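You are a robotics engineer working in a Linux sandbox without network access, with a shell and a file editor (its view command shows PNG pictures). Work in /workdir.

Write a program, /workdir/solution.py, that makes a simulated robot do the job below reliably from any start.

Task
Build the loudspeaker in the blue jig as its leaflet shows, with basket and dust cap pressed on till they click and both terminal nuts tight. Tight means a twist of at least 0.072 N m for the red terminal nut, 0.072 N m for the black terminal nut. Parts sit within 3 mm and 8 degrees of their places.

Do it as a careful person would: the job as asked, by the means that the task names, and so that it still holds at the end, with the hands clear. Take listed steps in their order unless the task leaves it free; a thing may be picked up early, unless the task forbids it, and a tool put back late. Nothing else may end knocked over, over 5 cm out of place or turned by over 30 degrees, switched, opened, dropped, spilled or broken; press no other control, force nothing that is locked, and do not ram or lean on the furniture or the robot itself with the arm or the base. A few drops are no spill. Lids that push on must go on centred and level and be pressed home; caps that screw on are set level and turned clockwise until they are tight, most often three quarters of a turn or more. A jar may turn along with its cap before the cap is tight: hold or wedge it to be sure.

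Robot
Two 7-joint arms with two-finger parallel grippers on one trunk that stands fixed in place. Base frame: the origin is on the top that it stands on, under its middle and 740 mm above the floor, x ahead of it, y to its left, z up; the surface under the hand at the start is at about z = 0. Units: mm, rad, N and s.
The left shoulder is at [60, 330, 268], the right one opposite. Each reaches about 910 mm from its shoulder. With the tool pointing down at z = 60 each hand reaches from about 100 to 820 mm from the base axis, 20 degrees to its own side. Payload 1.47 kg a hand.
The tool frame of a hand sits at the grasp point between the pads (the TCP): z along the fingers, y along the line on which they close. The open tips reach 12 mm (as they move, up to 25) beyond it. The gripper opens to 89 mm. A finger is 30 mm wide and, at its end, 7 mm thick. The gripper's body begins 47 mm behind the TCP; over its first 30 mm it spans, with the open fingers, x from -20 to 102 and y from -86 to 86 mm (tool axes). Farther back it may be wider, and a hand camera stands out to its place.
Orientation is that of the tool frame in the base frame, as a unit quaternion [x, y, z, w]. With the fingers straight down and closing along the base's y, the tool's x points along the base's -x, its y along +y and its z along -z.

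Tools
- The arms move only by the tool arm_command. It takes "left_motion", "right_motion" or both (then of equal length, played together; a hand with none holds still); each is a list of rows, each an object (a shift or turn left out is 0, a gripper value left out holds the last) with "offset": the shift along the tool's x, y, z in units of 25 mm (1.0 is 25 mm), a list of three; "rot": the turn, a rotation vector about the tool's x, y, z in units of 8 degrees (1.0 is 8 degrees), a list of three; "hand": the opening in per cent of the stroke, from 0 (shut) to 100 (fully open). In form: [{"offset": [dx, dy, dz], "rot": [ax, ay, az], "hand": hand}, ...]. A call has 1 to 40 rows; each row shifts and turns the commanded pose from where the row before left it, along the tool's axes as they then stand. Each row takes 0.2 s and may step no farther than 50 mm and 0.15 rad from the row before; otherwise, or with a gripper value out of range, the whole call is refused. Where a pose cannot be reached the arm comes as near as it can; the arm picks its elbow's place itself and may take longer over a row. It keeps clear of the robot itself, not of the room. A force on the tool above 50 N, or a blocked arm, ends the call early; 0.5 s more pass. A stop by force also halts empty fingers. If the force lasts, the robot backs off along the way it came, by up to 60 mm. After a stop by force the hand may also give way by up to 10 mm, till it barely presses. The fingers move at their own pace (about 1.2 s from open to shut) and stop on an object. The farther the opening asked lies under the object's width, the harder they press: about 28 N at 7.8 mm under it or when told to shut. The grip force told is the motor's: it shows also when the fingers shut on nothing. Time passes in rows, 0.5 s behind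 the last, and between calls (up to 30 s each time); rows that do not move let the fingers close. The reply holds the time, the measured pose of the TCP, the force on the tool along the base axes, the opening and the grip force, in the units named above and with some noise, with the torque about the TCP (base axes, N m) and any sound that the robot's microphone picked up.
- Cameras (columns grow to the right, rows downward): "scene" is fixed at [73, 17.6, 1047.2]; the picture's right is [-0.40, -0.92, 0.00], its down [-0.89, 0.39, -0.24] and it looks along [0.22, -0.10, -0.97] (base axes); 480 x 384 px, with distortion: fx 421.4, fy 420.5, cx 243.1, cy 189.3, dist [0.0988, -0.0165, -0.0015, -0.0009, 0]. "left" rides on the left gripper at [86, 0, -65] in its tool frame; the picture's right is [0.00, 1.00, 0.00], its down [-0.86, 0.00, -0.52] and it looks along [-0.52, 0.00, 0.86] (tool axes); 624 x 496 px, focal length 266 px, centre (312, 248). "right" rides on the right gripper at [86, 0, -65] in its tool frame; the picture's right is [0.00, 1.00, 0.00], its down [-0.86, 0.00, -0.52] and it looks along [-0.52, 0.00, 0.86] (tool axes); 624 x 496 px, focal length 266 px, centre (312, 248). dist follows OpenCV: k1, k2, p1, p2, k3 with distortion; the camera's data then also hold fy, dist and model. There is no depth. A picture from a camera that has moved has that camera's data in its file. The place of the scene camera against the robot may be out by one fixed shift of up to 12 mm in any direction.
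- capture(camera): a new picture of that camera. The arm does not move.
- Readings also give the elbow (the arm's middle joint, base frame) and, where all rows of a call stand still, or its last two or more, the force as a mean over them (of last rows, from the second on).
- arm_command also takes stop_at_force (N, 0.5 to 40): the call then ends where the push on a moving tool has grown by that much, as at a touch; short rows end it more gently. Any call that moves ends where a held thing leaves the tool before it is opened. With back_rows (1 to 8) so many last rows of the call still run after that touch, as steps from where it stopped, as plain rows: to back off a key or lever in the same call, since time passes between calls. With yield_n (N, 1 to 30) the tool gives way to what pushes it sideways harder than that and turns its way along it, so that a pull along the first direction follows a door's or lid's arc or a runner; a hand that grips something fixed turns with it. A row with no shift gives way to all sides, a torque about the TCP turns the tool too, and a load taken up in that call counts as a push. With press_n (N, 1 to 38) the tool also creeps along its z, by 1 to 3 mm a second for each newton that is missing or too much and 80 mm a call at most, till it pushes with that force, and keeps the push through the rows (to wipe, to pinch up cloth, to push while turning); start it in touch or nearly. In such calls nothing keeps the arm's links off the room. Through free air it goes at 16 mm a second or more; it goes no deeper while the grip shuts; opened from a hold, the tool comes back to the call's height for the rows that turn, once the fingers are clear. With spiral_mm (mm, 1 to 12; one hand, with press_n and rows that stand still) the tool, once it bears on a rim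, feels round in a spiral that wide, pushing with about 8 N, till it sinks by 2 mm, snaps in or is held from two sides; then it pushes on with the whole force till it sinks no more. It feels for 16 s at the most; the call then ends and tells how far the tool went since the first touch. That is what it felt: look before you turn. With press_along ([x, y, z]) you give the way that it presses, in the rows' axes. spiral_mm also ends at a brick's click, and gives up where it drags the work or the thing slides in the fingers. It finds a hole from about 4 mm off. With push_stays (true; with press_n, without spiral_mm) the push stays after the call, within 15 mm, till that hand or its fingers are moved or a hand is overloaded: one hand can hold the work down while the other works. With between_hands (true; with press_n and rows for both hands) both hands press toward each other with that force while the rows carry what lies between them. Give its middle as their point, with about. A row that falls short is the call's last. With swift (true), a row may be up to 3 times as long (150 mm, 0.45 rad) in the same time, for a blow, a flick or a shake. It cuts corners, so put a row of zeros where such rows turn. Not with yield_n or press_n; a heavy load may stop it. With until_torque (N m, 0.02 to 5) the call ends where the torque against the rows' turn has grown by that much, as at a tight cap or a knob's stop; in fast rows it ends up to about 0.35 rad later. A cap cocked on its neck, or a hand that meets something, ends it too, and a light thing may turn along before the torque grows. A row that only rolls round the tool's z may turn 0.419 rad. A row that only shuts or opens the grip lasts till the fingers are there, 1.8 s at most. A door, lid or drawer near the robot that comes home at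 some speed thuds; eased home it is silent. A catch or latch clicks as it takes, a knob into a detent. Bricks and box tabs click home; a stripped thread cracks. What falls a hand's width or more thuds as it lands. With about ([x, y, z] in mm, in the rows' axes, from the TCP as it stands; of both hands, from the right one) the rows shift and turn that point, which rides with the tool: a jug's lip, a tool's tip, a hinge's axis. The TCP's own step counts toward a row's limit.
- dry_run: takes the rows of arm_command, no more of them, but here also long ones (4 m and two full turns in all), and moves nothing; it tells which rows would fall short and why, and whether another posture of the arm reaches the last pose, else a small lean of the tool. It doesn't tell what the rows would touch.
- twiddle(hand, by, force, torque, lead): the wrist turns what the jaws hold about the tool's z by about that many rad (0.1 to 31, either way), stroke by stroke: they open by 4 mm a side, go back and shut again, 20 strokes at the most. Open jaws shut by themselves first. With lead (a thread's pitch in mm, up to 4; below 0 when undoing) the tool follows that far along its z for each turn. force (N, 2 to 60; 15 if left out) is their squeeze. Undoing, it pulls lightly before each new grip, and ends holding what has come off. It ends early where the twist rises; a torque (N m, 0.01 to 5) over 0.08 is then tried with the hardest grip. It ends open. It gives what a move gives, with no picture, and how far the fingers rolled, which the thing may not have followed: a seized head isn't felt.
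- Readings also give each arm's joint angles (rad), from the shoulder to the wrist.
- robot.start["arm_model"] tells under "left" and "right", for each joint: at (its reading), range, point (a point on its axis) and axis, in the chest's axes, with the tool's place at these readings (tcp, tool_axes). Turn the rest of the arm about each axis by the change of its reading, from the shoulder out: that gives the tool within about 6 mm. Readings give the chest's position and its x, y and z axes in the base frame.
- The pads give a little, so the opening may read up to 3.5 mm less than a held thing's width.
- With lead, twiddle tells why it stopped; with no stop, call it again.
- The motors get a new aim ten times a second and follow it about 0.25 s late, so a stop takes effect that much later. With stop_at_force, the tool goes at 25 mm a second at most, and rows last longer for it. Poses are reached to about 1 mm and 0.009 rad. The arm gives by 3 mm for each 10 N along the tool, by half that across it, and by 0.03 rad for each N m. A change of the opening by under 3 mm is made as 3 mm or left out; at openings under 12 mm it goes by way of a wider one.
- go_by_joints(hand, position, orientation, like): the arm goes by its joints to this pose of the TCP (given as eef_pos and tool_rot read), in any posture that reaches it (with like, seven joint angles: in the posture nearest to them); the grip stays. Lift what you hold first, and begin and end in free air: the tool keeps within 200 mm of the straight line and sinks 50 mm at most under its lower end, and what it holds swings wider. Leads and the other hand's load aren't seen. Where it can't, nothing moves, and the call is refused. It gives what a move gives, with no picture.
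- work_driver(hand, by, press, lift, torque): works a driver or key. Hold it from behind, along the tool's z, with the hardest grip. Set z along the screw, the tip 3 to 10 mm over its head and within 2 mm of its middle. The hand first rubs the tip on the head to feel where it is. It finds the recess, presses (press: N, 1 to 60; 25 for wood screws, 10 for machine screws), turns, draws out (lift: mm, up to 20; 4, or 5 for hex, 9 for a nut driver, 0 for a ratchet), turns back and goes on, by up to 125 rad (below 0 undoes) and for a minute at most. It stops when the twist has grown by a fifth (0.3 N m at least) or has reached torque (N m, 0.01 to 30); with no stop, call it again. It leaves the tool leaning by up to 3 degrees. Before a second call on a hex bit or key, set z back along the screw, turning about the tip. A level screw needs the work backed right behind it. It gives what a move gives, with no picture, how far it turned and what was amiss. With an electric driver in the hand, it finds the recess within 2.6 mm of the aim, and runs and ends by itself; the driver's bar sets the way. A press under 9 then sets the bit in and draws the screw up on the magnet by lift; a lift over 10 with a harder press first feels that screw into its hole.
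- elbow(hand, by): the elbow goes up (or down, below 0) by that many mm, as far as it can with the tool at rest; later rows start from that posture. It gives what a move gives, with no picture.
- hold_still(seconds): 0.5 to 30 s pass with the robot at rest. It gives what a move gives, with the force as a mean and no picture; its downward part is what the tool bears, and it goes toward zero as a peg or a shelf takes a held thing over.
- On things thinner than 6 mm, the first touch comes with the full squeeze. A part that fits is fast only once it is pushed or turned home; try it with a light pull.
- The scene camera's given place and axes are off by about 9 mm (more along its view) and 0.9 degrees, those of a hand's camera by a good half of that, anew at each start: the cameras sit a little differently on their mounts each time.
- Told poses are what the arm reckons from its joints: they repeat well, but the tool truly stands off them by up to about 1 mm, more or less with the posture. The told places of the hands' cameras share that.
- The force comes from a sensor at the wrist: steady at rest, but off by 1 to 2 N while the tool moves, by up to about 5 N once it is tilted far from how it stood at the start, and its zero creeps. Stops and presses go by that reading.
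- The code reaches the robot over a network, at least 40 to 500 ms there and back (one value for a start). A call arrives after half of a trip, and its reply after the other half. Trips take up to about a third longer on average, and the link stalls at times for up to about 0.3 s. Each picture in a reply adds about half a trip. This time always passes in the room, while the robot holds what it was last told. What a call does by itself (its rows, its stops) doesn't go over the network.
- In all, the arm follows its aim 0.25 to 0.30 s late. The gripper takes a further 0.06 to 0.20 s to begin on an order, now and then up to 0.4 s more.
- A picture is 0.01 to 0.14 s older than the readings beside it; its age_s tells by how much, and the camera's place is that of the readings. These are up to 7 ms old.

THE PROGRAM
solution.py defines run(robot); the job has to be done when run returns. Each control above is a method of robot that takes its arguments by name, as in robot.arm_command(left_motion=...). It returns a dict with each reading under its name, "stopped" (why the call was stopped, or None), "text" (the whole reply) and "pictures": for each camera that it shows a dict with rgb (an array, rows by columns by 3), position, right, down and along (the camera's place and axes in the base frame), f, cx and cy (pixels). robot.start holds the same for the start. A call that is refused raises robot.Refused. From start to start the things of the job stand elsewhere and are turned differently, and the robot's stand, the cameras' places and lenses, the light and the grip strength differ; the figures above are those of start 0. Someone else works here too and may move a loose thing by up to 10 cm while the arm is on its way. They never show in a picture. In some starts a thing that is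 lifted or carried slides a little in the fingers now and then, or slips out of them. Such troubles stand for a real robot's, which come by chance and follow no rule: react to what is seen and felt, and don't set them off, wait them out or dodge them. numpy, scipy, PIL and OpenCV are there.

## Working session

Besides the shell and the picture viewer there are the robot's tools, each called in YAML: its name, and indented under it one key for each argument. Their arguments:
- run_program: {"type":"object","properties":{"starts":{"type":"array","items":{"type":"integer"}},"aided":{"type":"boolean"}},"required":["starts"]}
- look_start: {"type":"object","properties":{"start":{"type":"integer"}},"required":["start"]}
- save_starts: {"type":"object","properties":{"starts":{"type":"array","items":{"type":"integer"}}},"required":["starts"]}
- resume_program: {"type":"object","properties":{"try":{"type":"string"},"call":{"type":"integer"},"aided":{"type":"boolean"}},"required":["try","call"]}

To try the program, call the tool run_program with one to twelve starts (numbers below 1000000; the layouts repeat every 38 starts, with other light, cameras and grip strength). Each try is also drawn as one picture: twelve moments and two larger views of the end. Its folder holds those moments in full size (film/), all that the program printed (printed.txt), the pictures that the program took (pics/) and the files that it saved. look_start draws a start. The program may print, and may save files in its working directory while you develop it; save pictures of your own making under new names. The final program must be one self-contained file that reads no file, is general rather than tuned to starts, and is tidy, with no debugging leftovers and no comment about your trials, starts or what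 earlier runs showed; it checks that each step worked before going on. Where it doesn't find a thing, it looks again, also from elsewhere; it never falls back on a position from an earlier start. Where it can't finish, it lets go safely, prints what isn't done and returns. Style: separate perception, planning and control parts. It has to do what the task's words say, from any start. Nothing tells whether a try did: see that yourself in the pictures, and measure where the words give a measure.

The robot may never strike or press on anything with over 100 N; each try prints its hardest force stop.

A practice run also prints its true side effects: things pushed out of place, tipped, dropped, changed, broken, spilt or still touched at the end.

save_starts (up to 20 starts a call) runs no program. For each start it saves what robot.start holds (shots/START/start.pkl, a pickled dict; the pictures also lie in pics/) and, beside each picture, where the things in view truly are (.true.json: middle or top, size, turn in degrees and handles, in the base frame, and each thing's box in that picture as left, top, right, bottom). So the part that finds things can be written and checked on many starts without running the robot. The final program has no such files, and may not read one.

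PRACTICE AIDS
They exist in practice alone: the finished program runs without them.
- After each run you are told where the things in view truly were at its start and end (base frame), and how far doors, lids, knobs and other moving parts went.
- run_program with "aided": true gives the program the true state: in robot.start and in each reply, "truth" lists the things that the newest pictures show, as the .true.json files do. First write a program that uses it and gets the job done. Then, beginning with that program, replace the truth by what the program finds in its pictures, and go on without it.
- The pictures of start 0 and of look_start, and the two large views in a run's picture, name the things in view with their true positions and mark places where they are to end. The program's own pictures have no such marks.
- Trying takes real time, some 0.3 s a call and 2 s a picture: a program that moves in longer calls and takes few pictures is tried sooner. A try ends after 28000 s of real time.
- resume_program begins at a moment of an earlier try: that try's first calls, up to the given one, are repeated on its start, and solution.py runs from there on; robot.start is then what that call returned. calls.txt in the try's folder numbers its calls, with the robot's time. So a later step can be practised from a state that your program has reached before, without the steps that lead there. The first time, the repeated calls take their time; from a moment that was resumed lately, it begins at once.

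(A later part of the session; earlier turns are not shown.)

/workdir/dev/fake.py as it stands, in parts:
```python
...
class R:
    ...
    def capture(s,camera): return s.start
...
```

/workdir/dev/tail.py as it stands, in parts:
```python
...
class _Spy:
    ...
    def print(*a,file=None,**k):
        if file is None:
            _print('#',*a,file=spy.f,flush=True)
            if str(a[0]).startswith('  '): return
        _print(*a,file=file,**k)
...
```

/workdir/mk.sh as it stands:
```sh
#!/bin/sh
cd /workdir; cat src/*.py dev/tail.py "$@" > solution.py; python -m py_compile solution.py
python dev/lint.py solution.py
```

resume_program:
  try: "049_start129"
  call: 405

```text
start 129: the program ran to its end; ended at 715 s after 1 calls; force stops 1, the hardest at 50 N; side effects: dr nut red is still touched; picture: runs/051_start129/film.png
truly, at the start (base frame, mm): pole plate middle [365.0, -309.0, 11.0], turned 97.0 degrees; copper ring middle [143.0, -458.0, 3.0], turned 156.0 degrees; ring magnet middle [195.0, -319.0, 6.0], turned 139.0 degrees; top plate middle [217.0, -181.0, 6.0], turned 134.0 degrees; red terminal collar middle [459.0, -345.0, 4.0], turned 133.0 degrees; black terminal collar middle [364.0, -752.0, 4.0], turned 1.0 degrees; yellow spider middle [226.0, -501.0, 4.0], turned -90.0 degrees; speaker cone middle [308.0, -670.0, 25.0], turned -149.0 degrees; gasket segment middle [178.0, -604.0, 5.0], turned -109.0 degrees; gasket segment middle [57.0, -576.0, 5.0], turned -169.0 degrees; gasket segment middle [462.0, -435.0, 5.0], turned -95.0 degrees; gasket segment middle [422.0, -689.0, 5.0], turned 85.0 degrees; speaker basket middle [394.0, -129.0, 29.0], turned -125.0 degrees; red terminal nut middle [321.0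, -553.0, 6.0], turned 64.0 degrees; black terminal nut middle [292.0, -635.0, 6.0], turned 67.0 degrees; dust cap middle [418.0, -543.0, 7.0], turned 121.0 degrees
truly, at the end (base frame, mm): pole plate middle [385.0, -435.0, 17.0], turned 61.0 degrees; copper ring middle [385.0, -435.0, 17.0], turned -139.0 degrees; ring magnet middle [384.0, -435.0, 17.0], turned -110.0 degrees; top plate middle [390.0, -421.0, 34.0], turned 57.0 degrees; red terminal collar middle [306.0, -416.0, 72.0], turned 173.0 degrees; black terminal collar middle [313.0, -451.0, 76.0], turned 20.0 degrees; yellow spider middle [226.0, -501.0, 4.0], turned -90.0 degrees; speaker cone middle [308.0, -670.0, 25.0], turned -149.0 degrees; gasket segment middle [178.0, -604.0, 5.0], turned -109.0 degrees; gasket segment middle [57.0, -576.0, 5.0], turned -169.0 degrees; gasket segment middle [462.0, -435.0, 5.0], turned -95.0 degrees; gasket segment middle [422.0, -689.0, 5.0], turned 85.0 degrees; speaker basket middle [375.0, -421.0, 64.0], turned -78.0 degrees; red terminal nut middle [305.0, -415.0, 86.0], turned -27.0 degrees; black terminal nut middle [292.0, -635.0, 6.0], turned 67.0 degrees; loudspeaker leaflet middle [610.0, -302.0, 133.0], turned -91.0 degrees
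714.9 [307.9, -416.7, 108.7] [0.7, -0.7, 0.1] [-0.01, 0.18, 0.01] 20.3 None stopped in row 23 (right hand): the force on the tool passed its limit at 50 N (the readings are from after the stop); the commanded pose is now the measured one
cpu 0
```

```bash
cd /workdir && cat > /tmp/e1.py <<'E'
def experiment(robot):
    def show(r): print(r['t'],r['right_eef_pos'],r['right_contact_force'],r['right_torque'],r['right_width'],r.get('heard'),r['stopped'])
    show(robot.arm_command(right_motion=[{'rot': [0, 0, 270 / 36 / 8]}] * 36,until_torque=0.06))
E
./mk.sh /tmp/e1.py
```

```text
(no output)
```

resume_program:
  try: "049_start129"
  call: 405

```text
start 129: the program ran to its end; ended at 718 s after 1 calls; force stops 0; side effects: dr nut red is still touched; picture: runs/052_start129/film.png
truly, at the start (base frame, mm): pole plate middle [365.0, -309.0, 11.0], turned 97.0 degrees; copper ring middle [143.0, -458.0, 3.0], turned 156.0 degrees; ring magnet middle [195.0, -319.0, 6.0], turned 139.0 degrees; top plate middle [217.0, -181.0, 6.0], turned 134.0 degrees; red terminal collar middle [459.0, -345.0, 4.0], turned 133.0 degrees; black terminal collar middle [364.0, -752.0, 4.0], turned 1.0 degrees; yellow spider middle [226.0, -501.0, 4.0], turned -90.0 degrees; speaker cone middle [308.0, -670.0, 25.0], turned -149.0 degrees; gasket segment middle [178.0, -604.0, 5.0], turned -109.0 degrees; gasket segment middle [57.0, -576.0, 5.0], turned -169.0 degrees; gasket segment middle [462.0, -435.0, 5.0], turned -95.0 degrees; gasket segment middle [422.0, -689.0, 5.0], turned 85.0 degrees; speaker basket middle [394.0, -129.0, 29.0], turned -125.0 degrees; red terminal nut middle [321.0, -553.0, 6.0], turned 64.0 degrees; black terminal nut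 middle [292.0, -635.0, 6.0], turned 67.0 degrees; dust cap middle [418.0, -543.0, 7.0], turned 121.0 degrees
truly, at the end (base frame, mm): pole plate middle [386.0, -435.0, 17.0], turned 67.0 degrees; ring magnet middle [386.0, -436.0, 17.0], turned 115.0 degrees; top plate middle [386.0, -436.0, 26.0], turned 44.0 degrees; red terminal collar middle [309.0, -416.0, 71.0], turned 166.0 degrees; black terminal collar middle [308.0, -453.0, 71.0], turned 0.0 degrees; yellow spider middle [226.0, -501.0, 4.0], turned -90.0 degrees; speaker cone middle [308.0, -670.0, 25.0], turned -149.0 degrees; gasket segment middle [178.0, -604.0, 5.0], turned -109.0 degrees; gasket segment middle [57.0, -576.0, 5.0], turned -169.0 degrees; gasket segment middle [462.0, -435.0, 5.0], turned -95.0 degrees; gasket segment middle [422.0, -689.0, 5.0], turned 85.0 degrees; speaker basket middle [373.0, -436.0, 57.0], turned -91.0 degrees; red terminal nut middle [308.0, -417.0, 85.0], turned -116.0 degrees; black terminal nut middle [292.0, -635.0, 6.0], turned 67.0 degrees; dust cap middle [418.0, -543.0, 7.0], turned 121.0 degrees; loudspeaker leaflet middle [610.0, -302.0, 133.0], turned -91.0 degrees
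718.0 [308.4, -417.2, 109.2] [-0.4, -0.1, 0.4] [0.05, 0.07, 0.02] 20.9 None None
cpu 1
```

```bash
cd /workdir && cat > /tmp/e1.py <<'E'
def experiment(robot):
    p=np.array(robot.start['right_eef_pos'])
    for row in ({'offset':[0,0,.001]},{'offset':[0,0,.004]},{'offset':[0,0,-.014]},{'offset':[.002,0,.04]},{'offset':[0,0,.0013],'rot':[0,0,-.2]},{'offset':[0,0,.004],'rot':[0,0,.2]}):
        r=robot.arm_command(right_motion=[row]*40);q=np.array(r['right_eef_pos']);print(row,(q-p).round(1),r['t']);p=q
E
./mk.sh /tmp/e1.py
```

```text
(no output)
```

run_program:
  starts: [129]

```text
start 129: the program ran to its end; ended at 52 s after 6 calls; force stops 0; side effects: none; picture: runs/053_start129/film.png
truly, at the start (base frame, mm): pole plate middle [365.0, -309.0, 11.0], turned 97.0 degrees; copper ring middle [143.0, -458.0, 3.0], turned 156.0 degrees; ring magnet middle [195.0, -319.0, 6.0], turned 139.0 degrees; top plate middle [217.0, -181.0, 6.0], turned 134.0 degrees; red terminal collar middle [459.0, -345.0, 4.0], turned 133.0 degrees; black terminal collar middle [364.0, -752.0, 4.0], turned 1.0 degrees; yellow spider middle [226.0, -501.0, 4.0], turned -90.0 degrees; speaker cone middle [308.0, -670.0, 25.0], turned -149.0 degrees; gasket segment middle [178.0, -604.0, 5.0], turned -109.0 degrees; gasket segment middle [57.0, -576.0, 5.0], turned -169.0 degrees; gasket segment middle [462.0, -435.0, 5.0], turned -95.0 degrees; gasket segment middle [422.0, -689.0, 5.0], turned 85.0 degrees; speaker basket middle [394.0, -129.0, 29.0], turned -125.0 degrees; red terminal nut middle [321.0, -553.0, 6.0], turned 64.0 degrees; black terminal nut middle [292.0, -635.0, 6.0], turned 67.0 degrees; dust cap middle [418.0, -543.0, 7.0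], turned 121.0 degrees
truly, at the end (base frame, mm): pole plate middle [365.0, -309.0, 11.0], turned 97.0 degrees; copper ring middle [143.0, -458.0, 3.0], turned 156.0 degrees; ring magnet middle [195.0, -319.0, 6.0], turned 139.0 degrees; top plate middle [217.0, -181.0, 6.0], turned 134.0 degrees; red terminal collar middle [459.0, -345.0, 4.0], turned 133.0 degrees; black terminal collar middle [364.0, -752.0, 4.0], turned 1.0 degrees; yellow spider middle [226.0, -501.0, 4.0], turned -90.0 degrees; speaker cone middle [308.0, -670.0, 25.0], turned -149.0 degrees; gasket segment middle [178.0, -604.0, 5.0], turned -109.0 degrees; gasket segment middle [57.0, -576.0, 5.0], turned -169.0 degrees; gasket segment middle [462.0, -435.0, 5.0], turned -95.0 degrees; gasket segment middle [422.0, -689.0, 5.0], turned 85.0 degrees; speaker basket middle [394.0, -129.0, 29.0], turned -125.0 degrees; red terminal nut middle [321.0, -553.0, 6.0], turned 64.0 degrees; black terminal nut middle [292.0, -635.0, 6.0], turned 67.0 degrees; dust cap middle [418.0, -543.0, 7.0], turned 121.0 degrees
{'offset': [0, 0, 0.001]} [0. 0. 0.] 8.7
{'offset': [0, 0, 0.004]} [ 0.1 -0.1 -4.1] 17.3
{'offset': [0, 0, -0.014]} [-0.2 -0.3 16.6] 26.0
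{'offset': [0.002, 0, 0.04]} [ -4.1   0.7 -40. ] 34.7
{'offset': [0, 0, 0.0013], 'rot': [0, 0, -0.2]} [ 0.5 -0.2 -0.9] 43.4
{'offset': [0, 0, 0.004], 'rot': [0, 0, 0.2]} [ 0.   0.1 -2.9] 52.1
cpu 1
```

```bash
cd /workdir && cat > /tmp/e1.py <<'E'
def experiment(robot):
    t=[robot.start['t']]
    def show(r): print(round(r['t']-t[0],1),r['right_eef_pos'],r['right_contact_force'],r['right_joint angles'][6],r['right_width'],r.get('heard'),(r['stopped'] or '')[:60]);t[0]=r['t']
    for name,n,off,kw in (('slow',36,0,{}),('tiny',12,0.004,{}),('pure',12,0,{}),('pure',12,0,{'until_torque':0.06}),('swift',11,0,{'swift':True}),('press',12,0,{'until_torque':0.06,'press_n':1}),('pure f3',12,0,{'stop_at_force':3}),('slow f3',36,0,{'stop_at_force':3})):
        for s in (1,-1):
            try:
                print(name,end=' ');show(robot.arm_command(right_motion=[{'rot': [0, 0, s*270 / n / 8], 'offset': [0, 0, s*off*(i%2)]} for i in range(n)],**kw))
            except robot.Refused as e: print(str(e)[:200])
E
./mk.sh /tmp/e1.py
```

```text
(no output)
```

resume_program:
  try: "049_start129"
  call: 405

```text
start 129: the program ran to its end; ended at 768 s after 16 calls; force stops 1, the hardest at 50 N; side effects: dr nut red is still touched; picture: runs/054_start129/film.png
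truly, at the start (base frame, mm): pole plate middle [365.0, -309.0, 11.0], turned 97.0 degrees; copper ring middle [143.0, -458.0, 3.0], turned 156.0 degrees; ring magnet middle [195.0, -319.0, 6.0], turned 139.0 degrees; top plate middle [217.0, -181.0, 6.0], turned 134.0 degrees; red terminal collar middle [459.0, -345.0, 4.0], turned 133.0 degrees; black terminal collar middle [364.0, -752.0, 4.0], turned 1.0 degrees; yellow spider middle [226.0, -501.0, 4.0], turned -90.0 degrees; speaker cone middle [308.0, -670.0, 25.0], turned -149.0 degrees; gasket segment middle [178.0, -604.0, 5.0], turned -109.0 degrees; gasket segment middle [57.0, -576.0, 5.0], turned -169.0 degrees; gasket segment middle [462.0, -435.0, 5.0], turned -95.0 degrees; gasket segment middle [422.0, -689.0, 5.0], turned 85.0 degrees; speaker basket middle [394.0, -129.0, 29.0], turned -125.0 degrees; red terminal nut middle [321.0, -553.0, 6.0], turned 64.0 degrees; black terminal nut middle [292.0, -635.0, 6.0], turned 67.0 degrees; dust cap middle [418.0, -543.0, 7.0], turned 121.0 degrees
truly, at the end (base frame, mm): pole plate middle [386.0, -435.0, 17.0], turned 68.0 degrees; copper ring middle [385.0, -435.0, 17.0], turned -115.0 degrees; ring magnet middle [385.0, -430.0, 22.0], turned 123.0 degrees; top plate middle [256.0, -479.0, 36.0], turned -73.0 degrees; red terminal collar middle [309.0, -417.0, 80.0], turned 60.0 degrees; yellow spider middle [226.0, -501.0, 4.0], turned -90.0 degrees; speaker cone middle [308.0, -670.0, 25.0], turned -149.0 degrees; gasket segment middle [178.0, -604.0, 5.0], turned -109.0 degrees; gasket segment middle [57.0, -576.0, 5.0], turned -169.0 degrees; gasket segment middle [462.0, -435.0, 5.0], turned -95.0 degrees; speaker basket middle [262.0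, -467.0, 67.0], turned 152.0 degrees; red terminal nut middle [308.0, -417.0, 94.0], turned -127.0 degrees; black terminal nut middle [291.0, -635.0, 6.0], turned 66.0 degrees; dust cap middle [418.0, -543.0, 7.0], turned 121.0 degrees; loudspeaker leaflet middle [610.0, -302.0, 133.0], turned -91.0 degrees; cone stand middle [490.0, -680.0, 12.0], turned -90.0 degrees
slow 7.7 [308.4, -417.5, 108.7] [0.3, -0.2, 0.3] 0.991 20.0 thud stopped in row 36 (right hand): the force on the tool passed
slow 8.6 [308.4, -417.3, 109.2] [0.5, -0.6, 0.2] -3.061 20.0 None 
tiny 3.3 [308.6, -417.7, 108.8] [0.3, -0.5, 0.4] 1.127 20.0 None 
tiny 3.4 [308.9, -417.2, 109.9] [0.3, -0.3, -0.1] -2.998 20.0 None 
pure 3.0 [307.9, -417.0, 109.3] [-0.1, -0.1, 0.1] 1.164 20.0 None 
pure 3.1 [308.6, -417.7, 109.5] [-0.1, -1.6, -0.4] -2.983 20.0 None 
pure 3.1 [308.5, -417.7, 109.4] [0.4, -0.6, 0.6] 1.187 20.0 None 
pure 3.5 [308.4, -417.0, 110.1] [0.2, -0.5, 0.4] -2.958 20.0 None 
swift 2.8 [308.3, -417.6, 109.0] [0.4, -0.3, 0.7] 1.208 20.0 None 
swift 2.9 [308.4, -418.2, 109.9] [0.1, -1.1, 0.3] -2.946 20.0 None 
press 4.0 [308.9, -417.7, 108.3] [-0.1, -1.3, 0.5] 1.25 20.0 None 
press 4.3 [309.2, -417.6, 106.4] [0.2, -0.2, 0.2] -2.875 20.0 None 
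pure f3 1.2 [308.5, -418.2, 106.0] [-0.9, -2.1, 0.5] -2.569 20.0 None stopped in row 3 (right hand): the force on the tool changed
pure f3 2.2 [309.5, -416.3, 106.3] [0.3, -0.6, 0.5] -3.079 20.0 None stopped in row 4 (right hand): the force on the tool changed
slow f3 2.7 [309.0, -416.7, 106.8] [-0.6, -0.6, 0.2] -2.021 20.0 None stopped in row 11 (right hand): the force on the tool change
slow f3 2.7 [309.8, -415.9, 107.3] [0.2, -0.6, 0.4] -3.067 20.0 None 
cpu 1
```

```bash
cd /workdir && cat > /tmp/gen.sh <<'E'
#!/bin/sh
# gen.sh ROWS KW PRE
cat > /tmp/e1.py <<F
def experiment(robot):
    def show(r): print(r['t'],r['right_eef_pos'],r['right_contact_force'],r['right_width'],r.get('heard'),(r['stopped'] or '')[:70])
    $3
    for i in range(10):
        s=(1,-1)[i%2];n=$1
        r=robot.arm_command(right_motion=[{'rot': [0, 0, s*264 / n / 8]} for _ in range(n)],**$2)
        if i in(0,9) or r['stopped'] or r.get('heard'): print(i,end=' ');show(r)
        if r['stopped'] or r.get('heard'): break
    if 'truth' in robot.start: print([(t['name'],[v for k,v in t.items() if k not in('name','box')]) for t in robot.capture(camera='right')['truth'] if any(k in t['name'] for k in('basket','plate','magnet'))])
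F
cd /workdir; ./mk.sh /tmp/e1.py
E
chmod +x /tmp/gen.sh; /tmp/gen.sh 30 "{'press_n':3}" pass
```

```text
(no output)
```

resume_program:
  try: "049_start129"
  call: 405
  aided: true

```text
start 129: the program ran to its end; ended at 777 s after 11 calls; force stops 0; side effects: dr nut red is still touched; picture: runs/055_start129/film.png
truly, at the start (base frame, mm): pole plate middle [365.0, -309.0, 11.0], turned 97.0 degrees; copper ring middle [143.0, -458.0, 3.0], turned 156.0 degrees; ring magnet middle [195.0, -319.0, 6.0], turned 139.0 degrees; top plate middle [217.0, -181.0, 6.0], turned 134.0 degrees; red terminal collar middle [459.0, -345.0, 4.0], turned 133.0 degrees; black terminal collar middle [364.0, -752.0, 4.0], turned 1.0 degrees; yellow spider middle [226.0, -501.0, 4.0], turned -90.0 degrees; speaker cone middle [308.0, -670.0, 25.0], turned -149.0 degrees; gasket segment middle [178.0, -604.0, 5.0], turned -109.0 degrees; gasket segment middle [57.0, -576.0, 5.0], turned -169.0 degrees; gasket segment middle [462.0, -435.0, 5.0], turned -95.0 degrees; gasket segment middle [422.0, -689.0, 5.0], turned 85.0 degrees; speaker basket middle [394.0, -129.0, 29.0], turned -125.0 degrees; red terminal nut middle [321.0, -553.0, 6.0], turned 64.0 degrees; black terminal nut middle [292.0, -635.0, 6.0], turned 67.0 degrees; dust cap middle [418.0, -543.0, 7.0], turned 121.0 degrees
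truly, at the end (base frame, mm): pole plate middle [386.0, -435.0, 17.0], turned 66.0 degrees; ring magnet middle [386.0, -436.0, 17.0], turned 114.0 degrees; top plate middle [387.0, -435.0, 26.0], turned 44.0 degrees; red terminal collar middle [309.0, -417.0, 71.0], turned 167.0 degrees; black terminal collar middle [308.0, -453.0, 70.0], turned 0.0 degrees; yellow spider middle [226.0, -501.0, 4.0], turned -90.0 degrees; speaker cone middle [308.0, -670.0, 25.0], turned -149.0 degrees; gasket segment middle [178.0, -604.0, 5.0], turned -109.0 degrees; gasket segment middle [57.0, -576.0, 5.0], turned -169.0 degrees; gasket segment middle [462.0, -435.0, 5.0], turned -95.0 degrees; gasket segment middle [422.0, -689.0, 5.0], turned 85.0 degrees; speaker basket middle [373.0, -436.0, 57.0], turned -91.0 degrees; red terminal nut middle [308.0, -417.0, 85.0], turned 163.0 degrees; black terminal nut middle [292.0, -635.0, 6.0], turned 67.0 degrees; loudspeaker leaflet middle [610.0, -302.0, 133.0], turned -91.0 degrees; cone stand middle [490.0, -680.0, 12.0], turned -90.0 degrees
0 716.4 [308.5, -416.8, 108.8] [0.7, 0.0, 1.0] 20.9 None 
9 776.6 [308.0, -417.2, 107.9] [-3.8, 0.1, 2.9] 20.3 None 
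[('pole plate', [[386.0, -435.0, 17.0], [56.0, 56.0, 22.0], 66.0, 0, [6.0, 28.0]]), ('ring magnet', [[386.0, -436.0, 17.0], [58.0, 58.0, 12.0], 114.0, 0, [11.0, 23.0]]), ('top plate', [[387.0, -435.0, 26.0], [54.0, 54.0, 11.0], 44.0, 2, [20.0, 33.0]]), ('speaker basket', [[373.0, -436.0, 57.0], [128.0, 154.0, 57.0], -91.0, 2, [26.0, 88.0]])]
cpu 1
```

```bash
cd /workdir && /tmp/gen.sh 33 "{}" pass
```

```text
(no output)
```

resume_program:
  try: "049_start129"
  call: 405
  aided: true

```text
start 129: the program ran to its end; ended at 783 s after 11 calls; force stops 0; side effects: dr nut red is still touched; picture: runs/056_start129/film.png
truly, at the start (base frame, mm): pole plate middle [365.0, -309.0, 11.0], turned 97.0 degrees; copper ring middle [143.0, -458.0, 3.0], turned 156.0 degrees; ring magnet middle [195.0, -319.0, 6.0], turned 139.0 degrees; top plate middle [217.0, -181.0, 6.0], turned 134.0 degrees; red terminal collar middle [459.0, -345.0, 4.0], turned 133.0 degrees; black terminal collar middle [364.0, -752.0, 4.0], turned 1.0 degrees; yellow spider middle [226.0, -501.0, 4.0], turned -90.0 degrees; speaker cone middle [308.0, -670.0, 25.0], turned -149.0 degrees; gasket segment middle [178.0, -604.0, 5.0], turned -109.0 degrees; gasket segment middle [57.0, -576.0, 5.0], turned -169.0 degrees; gasket segment middle [462.0, -435.0, 5.0], turned -95.0 degrees; gasket segment middle [422.0, -689.0, 5.0], turned 85.0 degrees; speaker basket middle [394.0, -129.0, 29.0], turned -125.0 degrees; red terminal nut middle [321.0, -553.0, 6.0], turned 64.0 degrees; black terminal nut middle [292.0, -635.0, 6.0], turned 67.0 degrees; dust cap middle [418.0, -543.0, 7.0], turned 121.0 degrees
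truly, at the end (base frame, mm): pole plate middle [386.0, -435.0, 17.0], turned 60.0 degrees; ring magnet middle [386.0, -434.0, 17.0], turned 102.0 degrees; top plate middle [386.0, -434.0, 26.0], turned 46.0 degrees; red terminal collar middle [308.0, -418.0, 71.0], turned 166.0 degrees; black terminal collar middle [308.0, -454.0, 72.0], turned -8.0 degrees; yellow spider middle [226.0, -501.0, 4.0], turned -90.0 degrees; speaker cone middle [308.0, -670.0, 25.0], turned -149.0 degrees; gasket segment middle [178.0, -604.0, 5.0], turned -109.0 degrees; gasket segment middle [57.0, -576.0, 5.0], turned -169.0 degrees; gasket segment middle [462.0, -435.0, 5.0], turned -95.0 degrees; gasket segment middle [422.0, -689.0, 5.0], turned 85.0 degrees; speaker basket middle [373.0, -434.0, 57.0], turned -89.0 degrees; red terminal nut middle [308.0, -417.0, 86.0], turned 157.0 degrees; black terminal nut middle [292.0, -635.0, 6.0], turned 67.0 degrees; loudspeaker leaflet middle [610.0, -302.0, 133.0], turned -91.0 degrees; cone stand middle [490.0, -680.0, 12.0], turned -90.0 degrees
0 717.2 [308.5, -417.5, 108.7] [0.0, 0.1, 0.3] 20.9 None 
9 783.1 [308.2, -417.3, 109.2] [-0.4, -0.9, 0.2] 20.9 None 
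[('pole plate', [[386.0, -435.0, 17.0], [56.0, 56.0, 22.0], 60.0, 0, [6.0, 28.0]]), ('ring magnet', [[386.0, -434.0, 17.0], [58.0, 58.0, 12.0], 102.0, 0, [11.0, 23.0]]), ('top plate', [[386.0, -434.0, 26.0], [54.0, 54.0, 11.0], 46.0, 0, [20.0, 31.0]]), ('speaker basket', [[373.0, -434.0, 57.0], [128.0, 154.0, 57.0], -89.0, 0, [28.0, 86.0]])]
cpu 1
```

```bash
cd /workdir && /tmp/gen.sh 26 "{}" pass
```

```text
(no output)
```

resume_program:
  try: "049_start129"
  call: 405
  aided: true

```text
start 129: the program ran to its end; ended at 769 s after 11 calls; force stops 0; side effects: dr nut red is still touched; picture: runs/057_start129/film.png
truly, at the start (base frame, mm): pole plate middle [365.0, -309.0, 11.0], turned 97.0 degrees; copper ring middle [143.0, -458.0, 3.0], turned 156.0 degrees; ring magnet middle [195.0, -319.0, 6.0], turned 139.0 degrees; top plate middle [217.0, -181.0, 6.0], turned 134.0 degrees; red terminal collar middle [459.0, -345.0, 4.0], turned 133.0 degrees; black terminal collar middle [364.0, -752.0, 4.0], turned 1.0 degrees; yellow spider middle [226.0, -501.0, 4.0], turned -90.0 degrees; speaker cone middle [308.0, -670.0, 25.0], turned -149.0 degrees; gasket segment middle [178.0, -604.0, 5.0], turned -109.0 degrees; gasket segment middle [57.0, -576.0, 5.0], turned -169.0 degrees; gasket segment middle [462.0, -435.0, 5.0], turned -95.0 degrees; gasket segment middle [422.0, -689.0, 5.0], turned 85.0 degrees; speaker basket middle [394.0, -129.0, 29.0], turned -125.0 degrees; red terminal nut middle [321.0, -553.0, 6.0], turned 64.0 degrees; black terminal nut middle [292.0, -635.0, 6.0], turned 67.0 degrees; dust cap middle [418.0, -543.0, 7.0], turned 121.0 degrees
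truly, at the end (base frame, mm): pole plate middle [386.0, -435.0, 17.0], turned 67.0 degrees; ring magnet middle [386.0, -435.0, 17.0], turned 112.0 degrees; top plate middle [386.0, -435.0, 26.0], turned 45.0 degrees; red terminal collar middle [308.0, -417.0, 71.0], turned 168.0 degrees; black terminal collar middle [308.0, -453.0, 71.0], turned 0.0 degrees; yellow spider middle [226.0, -501.0, 4.0], turned -90.0 degrees; speaker cone middle [308.0, -670.0, 25.0], turned -149.0 degrees; gasket segment middle [178.0, -604.0, 5.0], turned -109.0 degrees; gasket segment middle [57.0, -576.0, 5.0], turned -169.0 degrees; gasket segment middle [462.0, -435.0, 5.0], turned -95.0 degrees; gasket segment middle [422.0, -689.0, 5.0], turned 85.0 degrees; speaker basket middle [373.0, -435.0, 57.0], turned -90.0 degrees; red terminal nut middle [308.0, -417.0, 85.0], turned 157.0 degrees; black terminal nut middle [292.0, -635.0, 6.0], turned 67.0 degrees; loudspeaker leaflet middle [610.0, -302.0, 133.0], turned -91.0 degrees; cone stand middle [490.0, -680.0, 12.0], turned -90.0 degrees
0 715.6 [308.3, -416.9, 109.2] [0.1, -0.2, 0.3] 20.9 None 
9 768.5 [308.7, -416.8, 109.6] [0.0, -0.8, 0.5] 20.9 None 
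[('pole plate', [[386.0, -435.0, 17.0], [56.0, 56.0, 22.0], 67.0, 0, [6.0, 28.0]]), ('ring magnet', [[386.0, -435.0, 17.0], [58.0, 58.0, 12.0], 112.0, 0, [11.0, 23.0]]), ('top plate', [[386.0, -435.0, 26.0], [54.0, 54.0, 11.0], 45.0, 0, [20.0, 31.0]]), ('speaker basket', [[373.0, -435.0, 57.0], [128.0, 154.0, 57.0], -90.0, 0, [28.0, 85.0]])]
cpu 1
```

```bash
cd /workdir && /tmp/gen.sh 12 "{'press_n':3,'until_torque':0.06}" pass
```

```text
(no output)
```

resume_program:
  try: "049_start129"
  call: 405

```text
start 129: the program ran to its end; ended at 753 s after 10 calls; force stops 0; side effects: dr nut red is still touched; picture: runs/058_start129/film.png
truly, at the start (base frame, mm): pole plate middle [365.0, -309.0, 11.0], turned 97.0 degrees; copper ring middle [143.0, -458.0, 3.0], turned 156.0 degrees; ring magnet middle [195.0, -319.0, 6.0], turned 139.0 degrees; top plate middle [217.0, -181.0, 6.0], turned 134.0 degrees; red terminal collar middle [459.0, -345.0, 4.0], turned 133.0 degrees; black terminal collar middle [364.0, -752.0, 4.0], turned 1.0 degrees; yellow spider middle [226.0, -501.0, 4.0], turned -90.0 degrees; speaker cone middle [308.0, -670.0, 25.0], turned -149.0 degrees; gasket segment middle [178.0, -604.0, 5.0], turned -109.0 degrees; gasket segment middle [57.0, -576.0, 5.0], turned -169.0 degrees; gasket segment middle [462.0, -435.0, 5.0], turned -95.0 degrees; gasket segment middle [422.0, -689.0, 5.0], turned 85.0 degrees; speaker basket middle [394.0, -129.0, 29.0], turned -125.0 degrees; red terminal nut middle [321.0, -553.0, 6.0], turned 64.0 degrees; black terminal nut middle [292.0, -635.0, 6.0], turned 67.0 degrees; dust cap middle [418.0, -543.0, 7.0], turned 121.0 degrees
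truly, at the end (base frame, mm): pole plate middle [386.0, -435.0, 17.0], turned 66.0 degrees; ring magnet middle [386.0, -436.0, 17.0], turned 114.0 degrees; top plate middle [387.0, -436.0, 26.0], turned 45.0 degrees; red terminal collar middle [308.0, -417.0, 71.0], turned 167.0 degrees; black terminal collar middle [308.0, -454.0, 70.0], turned 0.0 degrees; yellow spider middle [226.0, -501.0, 4.0], turned -90.0 degrees; speaker cone middle [308.0, -670.0, 25.0], turned -149.0 degrees; gasket segment middle [178.0, -604.0, 5.0], turned -109.0 degrees; gasket segment middle [57.0, -576.0, 5.0], turned -169.0 degrees; gasket segment middle [462.0, -435.0, 5.0], turned -95.0 degrees; gasket segment middle [422.0, -689.0, 5.0], turned 85.0 degrees; speaker basket middle [373.0, -436.0, 57.0], turned -90.0 degrees; red terminal nut middle [308.0, -418.0, 85.0], turned 163.0 degrees; black terminal nut middle [292.0, -635.0, 6.0], turned 67.0 degrees; loudspeaker leaflet middle [610.0, -302.0, 133.0], turned -91.0 degrees; cone stand middle [490.0, -680.0, 12.0], turned -90.0 degrees
0 713.5 [308.6, -416.8, 108.8] [-0.5, -0.2, 3.5] 20.9 None 
9 752.5 [307.8, -417.3, 107.3] [-1.1, -0.9, 1.6] 20.3 None 
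cpu 1
```

```bash
cd /workdir && /tmp/gen.sh 14 "{'press_n':3,'until_torque':0.06}" pass
```

```text
(no output)
```

resume_program:
  try: "049_start129"
  call: 405

```text
start 129: the program ran to its end; ended at 753 s after 10 calls; force stops 0; side effects: dr nut red is still touched; picture: runs/059_start129/film.png
truly, at the start (base frame, mm): pole plate middle [365.0, -309.0, 11.0], turned 97.0 degrees; copper ring middle [143.0, -458.0, 3.0], turned 156.0 degrees; ring magnet middle [195.0, -319.0, 6.0], turned 139.0 degrees; top plate middle [217.0, -181.0, 6.0], turned 134.0 degrees; red terminal collar middle [459.0, -345.0, 4.0], turned 133.0 degrees; black terminal collar middle [364.0, -752.0, 4.0], turned 1.0 degrees; yellow spider middle [226.0, -501.0, 4.0], turned -90.0 degrees; speaker cone middle [308.0, -670.0, 25.0], turned -149.0 degrees; gasket segment middle [178.0, -604.0, 5.0], turned -109.0 degrees; gasket segment middle [57.0, -576.0, 5.0], turned -169.0 degrees; gasket segment middle [462.0, -435.0, 5.0], turned -95.0 degrees; gasket segment middle [422.0, -689.0, 5.0], turned 85.0 degrees; speaker basket middle [394.0, -129.0, 29.0], turned -125.0 degrees; red terminal nut middle [321.0, -553.0, 6.0], turned 64.0 degrees; black terminal nut middle [292.0, -635.0, 6.0], turned 67.0 degrees; dust cap middle [418.0, -543.0, 7.0], turned 121.0 degrees
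truly, at the end (base frame, mm): pole plate middle [386.0, -435.0, 17.0], turned 66.0 degrees; ring magnet middle [386.0, -436.0, 17.0], turned 114.0 degrees; top plate middle [387.0, -436.0, 26.0], turned 44.0 degrees; red terminal collar middle [309.0, -417.0, 71.0], turned 167.0 degrees; black terminal collar middle [308.0, -453.0, 71.0], turned 0.0 degrees; yellow spider middle [226.0, -501.0, 4.0], turned -90.0 degrees; speaker cone middle [308.0, -670.0, 25.0], turned -149.0 degrees; gasket segment middle [178.0, -604.0, 5.0], turned -109.0 degrees; gasket segment middle [57.0, -576.0, 5.0], turned -169.0 degrees; gasket segment middle [462.0, -435.0, 5.0], turned -95.0 degrees; gasket segment middle [422.0, -689.0, 5.0], turned 85.0 degrees; speaker basket middle [373.0, -436.0, 57.0], turned -91.0 degrees; red terminal nut middle [308.0, -417.0, 85.0], turned 161.0 degrees; black terminal nut middle [292.0, -635.0, 6.0], turned 67.0 degrees; loudspeaker leaflet middle [610.0, -302.0, 133.0], turned -91.0 degrees; cone stand middle [490.0, -680.0, 12.0], turned -90.0 degrees
0 714.4 [308.5, -417.3, 108.9] [0.5, -0.4, 0.7] 20.9 None 
9 753.4 [308.0, -416.8, 108.0] [-2.0, -0.5, 2.2] 20.3 None 
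cpu 1
```

```bash
cd /workdir; cat src/d_finding.py src/i_looking.py
```

```text
# ======================================================================================
# Perception: finding things by their paints and outlines
# ======================================================================================

# For each paint: the least and the most that it is bluer, greener and brighter than the table.
PAINTS = {
    'table': ((-0.04, -0.03, -0.6), (0.04, 0.03, 0.3)),
    'wall': ((0.2, -0.1, -2.0), (0.45, 0.1, 2.0)),
    'paper': ((0.1, -0.05, -0.4), (0.2, 0.02, 0.8)),
    'black': ((0.08, -0.08, -3.0), (0.32, 0.02, -0.46)),
    'grey': ((0.09, -0.04, -0.55), (0.18, 0.02, 0.06)),
    'steel': ((0.17, -0.06, -0.35), (0.38, 0.02, 0.9)),
    'blue': ((0.46, -0.05, -0.6), (0.8, 0.06, 0.3)),
    'red': ((-2.0, -2.0, -1.2), (-0.35, -0.22, 0.2)),
    'copper': ((-1.4, -0.12, -1.3), (-0.25, 0.1, 0.2)),
    'amber': ((-2.0, 0.12, -1.2), (-0.55, 0.4, 0.2)),
    'brass': ((-0.5, 0.08, -0.6), (-0.05, 0.24, 0.7)),
    'wood': ((-0.5, -0.03, -0.6), (-0.2, 0.1, 0.2)),
}
GOOD_MATCH, FAINT_MATCH = 0.55, 0.35


def likeness(tints, paint):
    low, high = np.float32(PAINTS[paint])
    beyond = (tints - np.clip(tints, low, high)) * np.float32([28, 28, 9])
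    return np.exp(-np.einsum('...i,...i', beyond, beyond))


def paint_match(thing, views, others=()):
    """The share of a thing's surface that has the right paint in the views."""
    points, matches = thing.shape.skin[::len(thing.shape.skin) // 90 + 1], []
    for view in views:
        seen = points[unhidden(view, carry(thing.pose, points), others)]
        if len(seen):
            paints = thing.shape.trace(carry(inverse(thing.pose), view.eye), seen)[0]
            tints = sample(view.tints, view.project(carry(thing.pose, seen)))
            matches += [likeness(tints[paints == paint], paint) for paint in set(paints) - {''}]
    return float(np.concatenate(matches).mean()) if matches else 0.0


class Chart:
    """Some views, laid over each other as seen from above."""

    CELL, COARSE = 1.5, 4

    def __init__(self, views, scene, low, high, hiders):
        self.low, counts = np.array(low, float), np.ceil(np.subtract(high, low) / self.CELL / self.COARSE).astype(int)
        self.size = tuple(counts * self.COARSE)
        spots = np.insert(self.low + (grid(*map(range, counts)) + 0.4) * self.CELL * self.COARSE, 2, 7.0, axis=1)
        self.views, self.weights = views, []
        for view in views:
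            seen = scene.in_sight(view, spots)
            seen[seen] = unhidden(view, spots[seen], hiders)
            weight = seen * np.minimum(300 / length(spots - view.eye), 1) ** 4
            self.weights.append(cv2.resize(np.float32(weight).reshape(counts).T, self.size))

    def painted(self, paint, level):
        """How surely each cell, at some height, has a paint."""
        total = 0
        for view, weight in zip(self.views, self.weights):
            if weight.any():
                frame = (inverse(view.pose) @ shift(*self.low, level))[:3, [0, 1, 3]] * [self.CELL, self.CELL, 1]
                frame[:2] = frame[:2] * view.camera.focal + np.outer(view.camera.centre, frame[2])
                total += weight * cv2.warpPerspective(likeness(unpacked(view.tints), paint), frame, self.size,
                                                      flags=cv2.WARP_INVERSE_MAP | cv2.INTER_LINEAR)
        return total / (sum(self.weights) + np.float32(0.05))

    def candidates(self, shape, count):
        """The upright poses at which the chart looks most like a shape."""
        steps = np.arange(-int(shape.radius / self.CELL) - 5, int(shape.radius / self.CELL) + 6) * self.CELL
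        paints, depths = (values.reshape(len(steps), -1).T for values in shape.trace(1e5 * UP, grid(steps, steps, [0])))
        level, layers = 1e5 - np.median(depths[paints != '']), []
        for paint in [paint for paint in set(shape.skin_paints) if (paints == paint).sum() > 0.1 * (paints != '').sum()]:
            inside = paints == paint
            around = ndimage.binary_dilation(inside, iterations=5) & ~inside
            layers.append((self.painted(paint, level), np.float32(inside / inside.sum() - around / around.sum())))
        yaws = [0] if shape.round else range(0, 360, 9)
        spins = [cv2.getRotationMatrix2D((len(steps) // 2,) * 2, -yaw, 1) for yaw in yaws]
        scores = np.array([np.mean([cv2.filter2D(layer, -1, cv2.warpAffine(pattern, spin, pattern.shape),
                                                 borderType=cv2.BORDER_CONSTANT)
                                    for layer, pattern in layers], 0) for spin in spins])
        return [Thing(shape, flat(*place, 0, yaws[scores[:, row, column].argmax()]))
                for place, row, column in self.peaks(scores.max(0), 0.15)[:count]]

    def peaks(self, scores, least):
        cells = np.argwhere((scores >= ndimage.maximum_filter(scores, 15)) & (scores > least))
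        return [(self.low + self.CELL * cell[::-1], *cell) for cell in sorted(cells, key=lambda cell: -scores[tuple(cell)])]


def best_views(thing, views, scene, others, count):
    """The nearest views that show a fair part of a thing."""
    points = thing.skin()[::len(thing.shape.skin) // 16]
    views = sorted(views, key=lambda view: length(view.eye - thing.middle))
    shown = (view for view in views if scene.in_sight(view, points).mean() > 0.6
             and unhidden(view, points, others).mean() > 0.5)
    return list(itertools.islice(shown, count))


def sketch(view, things):
    """For every fourth pixel of a view: the paint that some things put there, and how far off it is."""
    rows, columns = (range(2, size, 4) for size in view.tints.shape[:2])
    rays = view.rays(grid(rows, columns)[:, ::-1] - 0.5)
    paints, depths = np.full(len(rays), '', 'U8'), 1e4 * view.shows(view.eye + 400 * rays, 3)
    for thing in things:
        near, back = np.flatnonzero(thing.may_meet(view.eye, rays)), inverse(thing.pose)
        if len(near):
            paint, depth = thing.shape.trace(carry(back, view.eye), carry(back, view.eye + rays[near]))
            ahead = depth < depths[near]
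            paints[near[ahead]], depths[near[ahead]] = paint[ahead], depth[ahead]
    return paints.reshape(len(rows), -1), np.float32(depths).reshape(len(rows), -1)


class Traces:
    """What some views show of some paints, apart from what some known things account for."""

    def __init__(self, paints, views, known=()):
        self.views, self.layers = views, {paint: [] for paint in paints}
        for view in views:
            (drawn, depths), size = sketch(view, known), view.tints.shape[1::-1]
            for paint in paints:
                unexplained = cv2.resize(np.float32(~ndimage.binary_dilation(drawn == paint)), size)
                votes = np.minimum(likeness(unpacked(view.tints), paint) - 0.5, unexplained / 2)
                self.layers[paint].append(np.dstack([votes, cv2.resize(depths, size, interpolation=cv2.INTER_NEAREST)]))

    def at(self, paint, points):
        """How far the views speak for (up to 0.5) or against something of a paint at some points."""
        total = 0
        for view, layer in zip(self.views, self.layers[paint]):
            votes, depths = np.moveaxis(sample(layer, view.project(points)), -1, 0)
            total += votes * (length(points - view.eye) < depths + 2)
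        return total / len(self.views)


def paint_search(thing, traces, spread, groups):
    """Shifts and turns a thing until groups of its points, each with a paint and a weight, best meet the traces."""
    groups = [(paint, carry(thing.pose, points) - thing.middle, weight) for paint, points, weight in groups]
    random, mean, scatter = np.random.default_rng(0), np.zeros(6), np.diag(np.square(spread, dtype=float))
    for _ in range(14):
        steps = random.multivariate_normal(mean, scatter, 300)
        turns = np.swapaxes(Rotation.from_rotvec(steps[:, 3:], degrees=True).as_matrix(), 1, 2)
        scores = sum(weight * traces.at(paint, thing.middle + steps[:, None, :3] + points @ turns).sum(1)
                     for paint, points, weight in groups)
        best = steps[np.argsort(-scores)[:30]]
        mean, scatter = best.mean(0), 0.3 * scatter + 0.8 * np.cov(best.T)
    return Thing(thing.shape, shift(*thing.middle + mean[:3]) @ turn(*mean[3:]) @ shift(*-thing.middle) @ thing.pose)


def examine(thing, views, scene, others, span=4.0, rise=0.5, tilt=0.0):
    """Fits a thing to the best of some views, and tells how well it matches them, from 0 to 1."""
    views = best_views(thing, views, scene, others, 5)
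    if tilt:
        thing, span = refine(thing, views, others, span, rise, tilt, (10, 7, 5, 4, 3))[0], 0
    thing, support = refine(thing, views, others, span, rise, tilt)
    return thing, support * min(1.0, paint_match(thing, views, others) / 0.55)


def plausibility(thing, match, views, others):
    """Weighs a match by the thing's creases and by its height over the table, which tell its two faces apart."""
    creases = [outline.support(thing.pose, Outline.CREASE_WEIGHT) for outline in outlines_of(thing, views, others)]
    return 2 * match + 0.6 * sum(creases) / max(len(creases), 1) - 0.1 * abs(min(thing.lowest, 3))


def sliding(held, view):
    """Fits a held thing to a view. Gives it, and how far it has moved across the line of sight."""
    level, support = refine(held, [view], (), 0, 0.1, 0, (2, 1.5, 1.5))
    fitted = best_of([(held, GOOD_MATCH), (level, support + 0.08),
                      refine(held, [view], (), 6, 3, 4, (8, 5, 3, 2, 1.5, 1.5)),
                      refine(held, [view], (), 12, 3, 4, (4, 3, 2, 1.5))])[0]
    return fitted, np.median(length(np.cross(fitted.skin() - held.skin(), unit(held.skin() - view.eye))))


def cone_candidates(chart, scene):
    """The cone is top-heavy, so it may stand or lie tipped."""
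    inside, outside = (np.vstack([radius * toward(np.arange(0.0, 360, 15)) + 45 * UP for radius in radii])
                       for radii in ((35, 46, 53), (59, 66)))
    blots = cv2.GaussianBlur(chart.painted('black', 38), (0, 0), 18, borderType=cv2.BORDER_CONSTANT)
    for place, _, _ in chart.peaks(blots, 0.15)[:3]:
        cone = Thing(CONE, flat(*place, 3))
        views = best_views(cone, chart.views, scene, (), 8)
        if views:
            yield paint_search(cone, Traces(['black'], views), (15, 15, 0.5, 30, 30, 0),
                               [('black', inside, 1), ('black', outside, -1)])


def resting_poses(thing):
    """A thing as it seems to lie; and standing on its rim, if it may have rolled there."""
    rolled = thing.shape in WHEELS and abs(thing.pose[2, 2]) < 0.87 and thing.lowest < 5
    return [thing, thing.on_rim()][:1 + rolled]


def stray_candidates(shape, views, scene, area):
    """Poses in which a part may lie that has fallen: any way up, on the table or on other things."""
    paints = [paint for paint, _ in Counter(shape.skin_paints).most_common()]
    traces, sparse = Traces(paints, views, scene.things()), slice(None, None, len(shape.skin) // 90 + 1)
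    groups = [(paint, shape.skin[sparse][shape.skin_paints[sparse] == paint], 1) for paint in paints]
    axes = [np.arange(low, high, 4.0) for low, high in (*area.T, (3, 100))]
    spots = grid(*axes).reshape(*map(len, axes), 3)
    votes = np.maximum([traces.at(paints[0], slab) for slab in spots], 0) ** 2
    blots = ndimage.gaussian_filter(votes, np.array([1, 1, 0.4]) * shape.radius / 5)
    cells = np.argwhere((blots >= ndimage.maximum_filter(blots, 7)) & (blots > 0.1 * blots.max()))
    leans = [(0, 0)] + [(lean, yaw) for lean in (60, 120) for yaw in (lean, lean + 120, lean + 240)] + [(180, 0)]
    for cell in sorted(cells, key=lambda cell: -blots[tuple(cell)])[:3]:
        for lean, yaw in leans if shape.round else itertools.product((0, 60), range(0, 360, 72)):
            pose = flat(*spots[tuple(cell)], yaw) @ turn(y=lean) @ shift(z=-shape.height / 2)
            spread = [3 + shape.radius / 6] * 3 + [25] * 3
            yield from resting_poses(paint_search(Thing(shape, pose), traces, spread, groups))


def find_jig(views, scene, area):
    """The jig, or None. The camera's mount is not known well yet, so each view is matched by itself."""
    guesses = [thing for view in views for thing in Chart([view], scene, *area, []).candidates(JIG, 1)]
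    guesses += [Thing(JIG, thing.pose @ JIG_REVERSED) for thing in guesses]
    fits = max(([examine(guess, [view], scene, (), 14) for view in views] for guess in guesses),
               key=lambda fits: sum(match for _, match in fits), default=[])
    return best_of(fits)[0] if sum(match for _, match in fits) > 1.3 else None


def calibrate_on_jig(camera, jig, close_views, views):
    """Calibrates the camera on the jig, taken either way round. Gives the jig, or None if neither way fits."""
    fits = [(0.6, None, CAMERA_MOUNT)]
    for pose in (jig.pose, jig.pose @ JIG_REVERSED) if len(outlines_of(jig, close_views, least=0.5)) > 2 else ():
        camera.mount, guess = CAMERA_MOUNT, Thing(JIG, pose)
        calibrate(camera, [guess], close_views, (24, 20, 16, 12, 8, 5, 3, 2))
        calibrate(camera, [guess], views, (6, 4, 3, 2, 1.5))
        fits.append((refine(guess, close_views)[1], guess, camera.mount))
    print('  jig', [round(fit[0], 2) for fit in fits])  # DEV
    _, jig, camera.mount = max(fits, key=lambda fit: fit[0])
    return jig


def find_leaflet(jig, views):
    """The leaflet stands propped up behind the jig."""
    leaflet = Thing(LEAFLET, shift(jig.place[0] + 160, jig.place[1]))
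    sheet = grid(range(-45, 260, 18), range(-279, 280, 18), [0])
    depths = np.minimum(sheet[:, 0], 210 - np.abs(sheet[:, 1]))
    inside, outside = (carry(turn(y=-54), sheet[chosen]) for chosen in ((depths > 0) & (depths < 45), depths < 0))
    outside[:, 2] = np.maximum(outside[:, 2], 0)
    facing = [view for view in views if (view.eye - leaflet.place) @ turn(y=-54)[:3, 2] > 120]
    facing = sorted(facing, key=lambda view: -view.shows(inside).sum())[:6]
    leaflet = paint_search(leaflet, Traces(['paper'], facing), (40, 60, 0, 0, 0, 4),
                           [('paper', inside, 1), ('paper', outside[::2], -1)])
    return refine(leaflet, facing, span=5)[0]


def find_wall(views, scene):
    """Where the wall meets the table on the right. It runs parallel to the robot's x."""
    chart = Chart(views, scene, (0, scene.wall), (600, -400), [])
    seen = sum(chart.weights) > 0.02
    votes = np.sign(np.sum(seen * (chart.painted('wall', 0) - 3 * chart.painted('table', 0)), 1))
    return chart.low[1] + chart.CELL * np.cumsum(votes + 1e-3).argmax()


# ======================================================================================
# Control: looking
# ======================================================================================


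class Observer:
    """Takes the right hand's camera about, to keep the scene up to date.

    `views` are the pictures since anything was last moved, and `lost` is a thing that is no longer where it was.
    """

    def __init__(self, robot):
        self.robot, self.scene = robot, Scene()
        self.arm = Arm(robot, 'right', self.scene)
        self.planner, self.camera = self.arm.planner, self.arm.camera
        self.views, self.lost = [], None

    def look(self):
        self.views.append(self.arm.look())
        return self.views[-1]

    def look_from(self, poses, count=None):
        """Takes a picture from each pose that the arm gets to, or from the first few."""
        views = []
        for pose in poses:
            try:
                self.arm.travel(pose)
            except Trouble:
                continue
            views.append(self.look())
            if len(views) == count:
                break
        return views

    def survey(self, area, count):
        self.arm.set_opening(FULL_OPENING)
        return self.look_from(survey_poses(self.planner, self.camera, area, self.views, count, self.arm.posture))

    def look_at(self, thing, eyes=()):
        poses = viewpoints(self.planner, self.camera, thing, self.arm.hand, eyes, self.arm.posture)
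        return self.look_from(itertools.islice(poses, 6), 1)

    def park_left_arm(self):
        left, parked = Arm(self.robot, 'left', self.scene), tool_pose((470, 480, 400), 20)
        left.swing(parked, left.planner.chain.postures(parked[None])[0][0])

    def explore(self):
        """Finds the wall, the jig, the leaflet and the parts."""
        scene = self.scene
        self.views.append(self.arm.view_in(self.robot.start))
        scene.wall = find_wall(self.views, scene) + 15
        self.find_jig()
        scene.leaflet = find_leaflet(scene.jig, self.views)
        self.survey(scene.area(), 9)
        scene.wall -= 150
        scene.wall = find_wall(self.views, scene) + 2
        scene.leaflet = find_leaflet(scene.jig, self.views)
        scene.discover(self.views, scene.area())
        upright = [thing for thing in scene.things() if thing.shape not in (CONE, CONE_STAND, GASKET)]
        calibrate(self.camera, upright, self.views, (3, 2, 1.5))
        if scene.missing():
            self.survey(scene.area(), 6)
            scene.discover(self.views, scene.area())

    def find_jig(self):
        """Finds the jig, and looks at it from all round to learn where the camera sits on the hand."""
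        scene = self.scene
        area = np.array([[100, scene.wall + 150], [560, scene.wall + 600]])
        for _ in range(5):
            self.survey(area, 2)
            scene.jig = jig = find_jig(self.views, scene, area)
            if jig:
                outward = heading(jig.place[:2] - RIGHT_COLUMN.at)
                sides = (-130, 115), (-60, 140), (10, 115), (80, 140), (150, 115)
                views = self.look_from(tool_pose(carry(jig.pose, (-24, 0, height)), outward + yaw)
                                       for yaw, height in sides)
                align_with_readings(self.camera, self.views)
                scene.jig = calibrate_on_jig(self.camera, jig, views, self.views)
            if scene.jig:
                return
        raise Trouble('the jig was not found')

    def lose(self, thing):
        """Notes that a thing has gone from its place."""
        if thing in self.scene.loose:
            self.scene.loose.remove(thing)
        self.scene.disturbed.add(thing.shape)
        self.views, self.lost = [], thing

    def take_stock(self, area, stray=None):
        """Brings the scene up to date in an area. A stray shape is sought in any pose."""
        self.scene.forget_moved(self.views)
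        self.scene.discover(self.views, area)
        if stray in self.scene.missing() and self.views:
            middle = np.r_[area.mean(0), 0]
            views = sorted(self.views, key=lambda view: length(view.eye - middle))[:int(np.ptp(area[:, 0]) / 38)]
            self.scene.discover_stray(stray, views, area, open_seats(self.scene, stray))

    def find_lost(self):
        """Looks round the place where a thing was lost."""
        scene, thing, self.lost = self.scene, self.lost, None
        area = scene.area(thing.middle, 150)
        self.survey(area, 2)
        self.take_stock(area)
        if thing.shape in scene.missing():
            self.survey(area, 2)
            for _ in range(3):
                self.look_at(Thing(MAGNET, shift(*thing.middle[:2], 40)), [view.eye for view in self.views[4:]])
            self.take_stock(area, thing.shape)

    def locate(self, thing, views):
        """Measures a loose thing in some close views, and checks that all round it is as it was."""
        scene, others = self.scene, self.scene.around(thing)
        fitted, match = scene.measure(thing, views)
        print('  locate', thing.shape, step_between(thing.pose, fitted.pose).round(1), fitted.place.round(1), round(match, 2))  # DEV
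        NOTE('locate', fitted, views, others)  # DEV
        if match > (FAINT_MATCH if thing.shape is GASKET else GOOD_MATCH):
            thing.pose = fitted.pose
        elif best_views(thing, views, scene, others, 1):
            self.lose(thing)
            raise Trouble(f'the {thing.shape} is not where it was')
        for other in scene.forget_moved(views[-1:], thing):
            self.lose(other)
            raise Trouble(f'the {other.shape} is not where it was')
```

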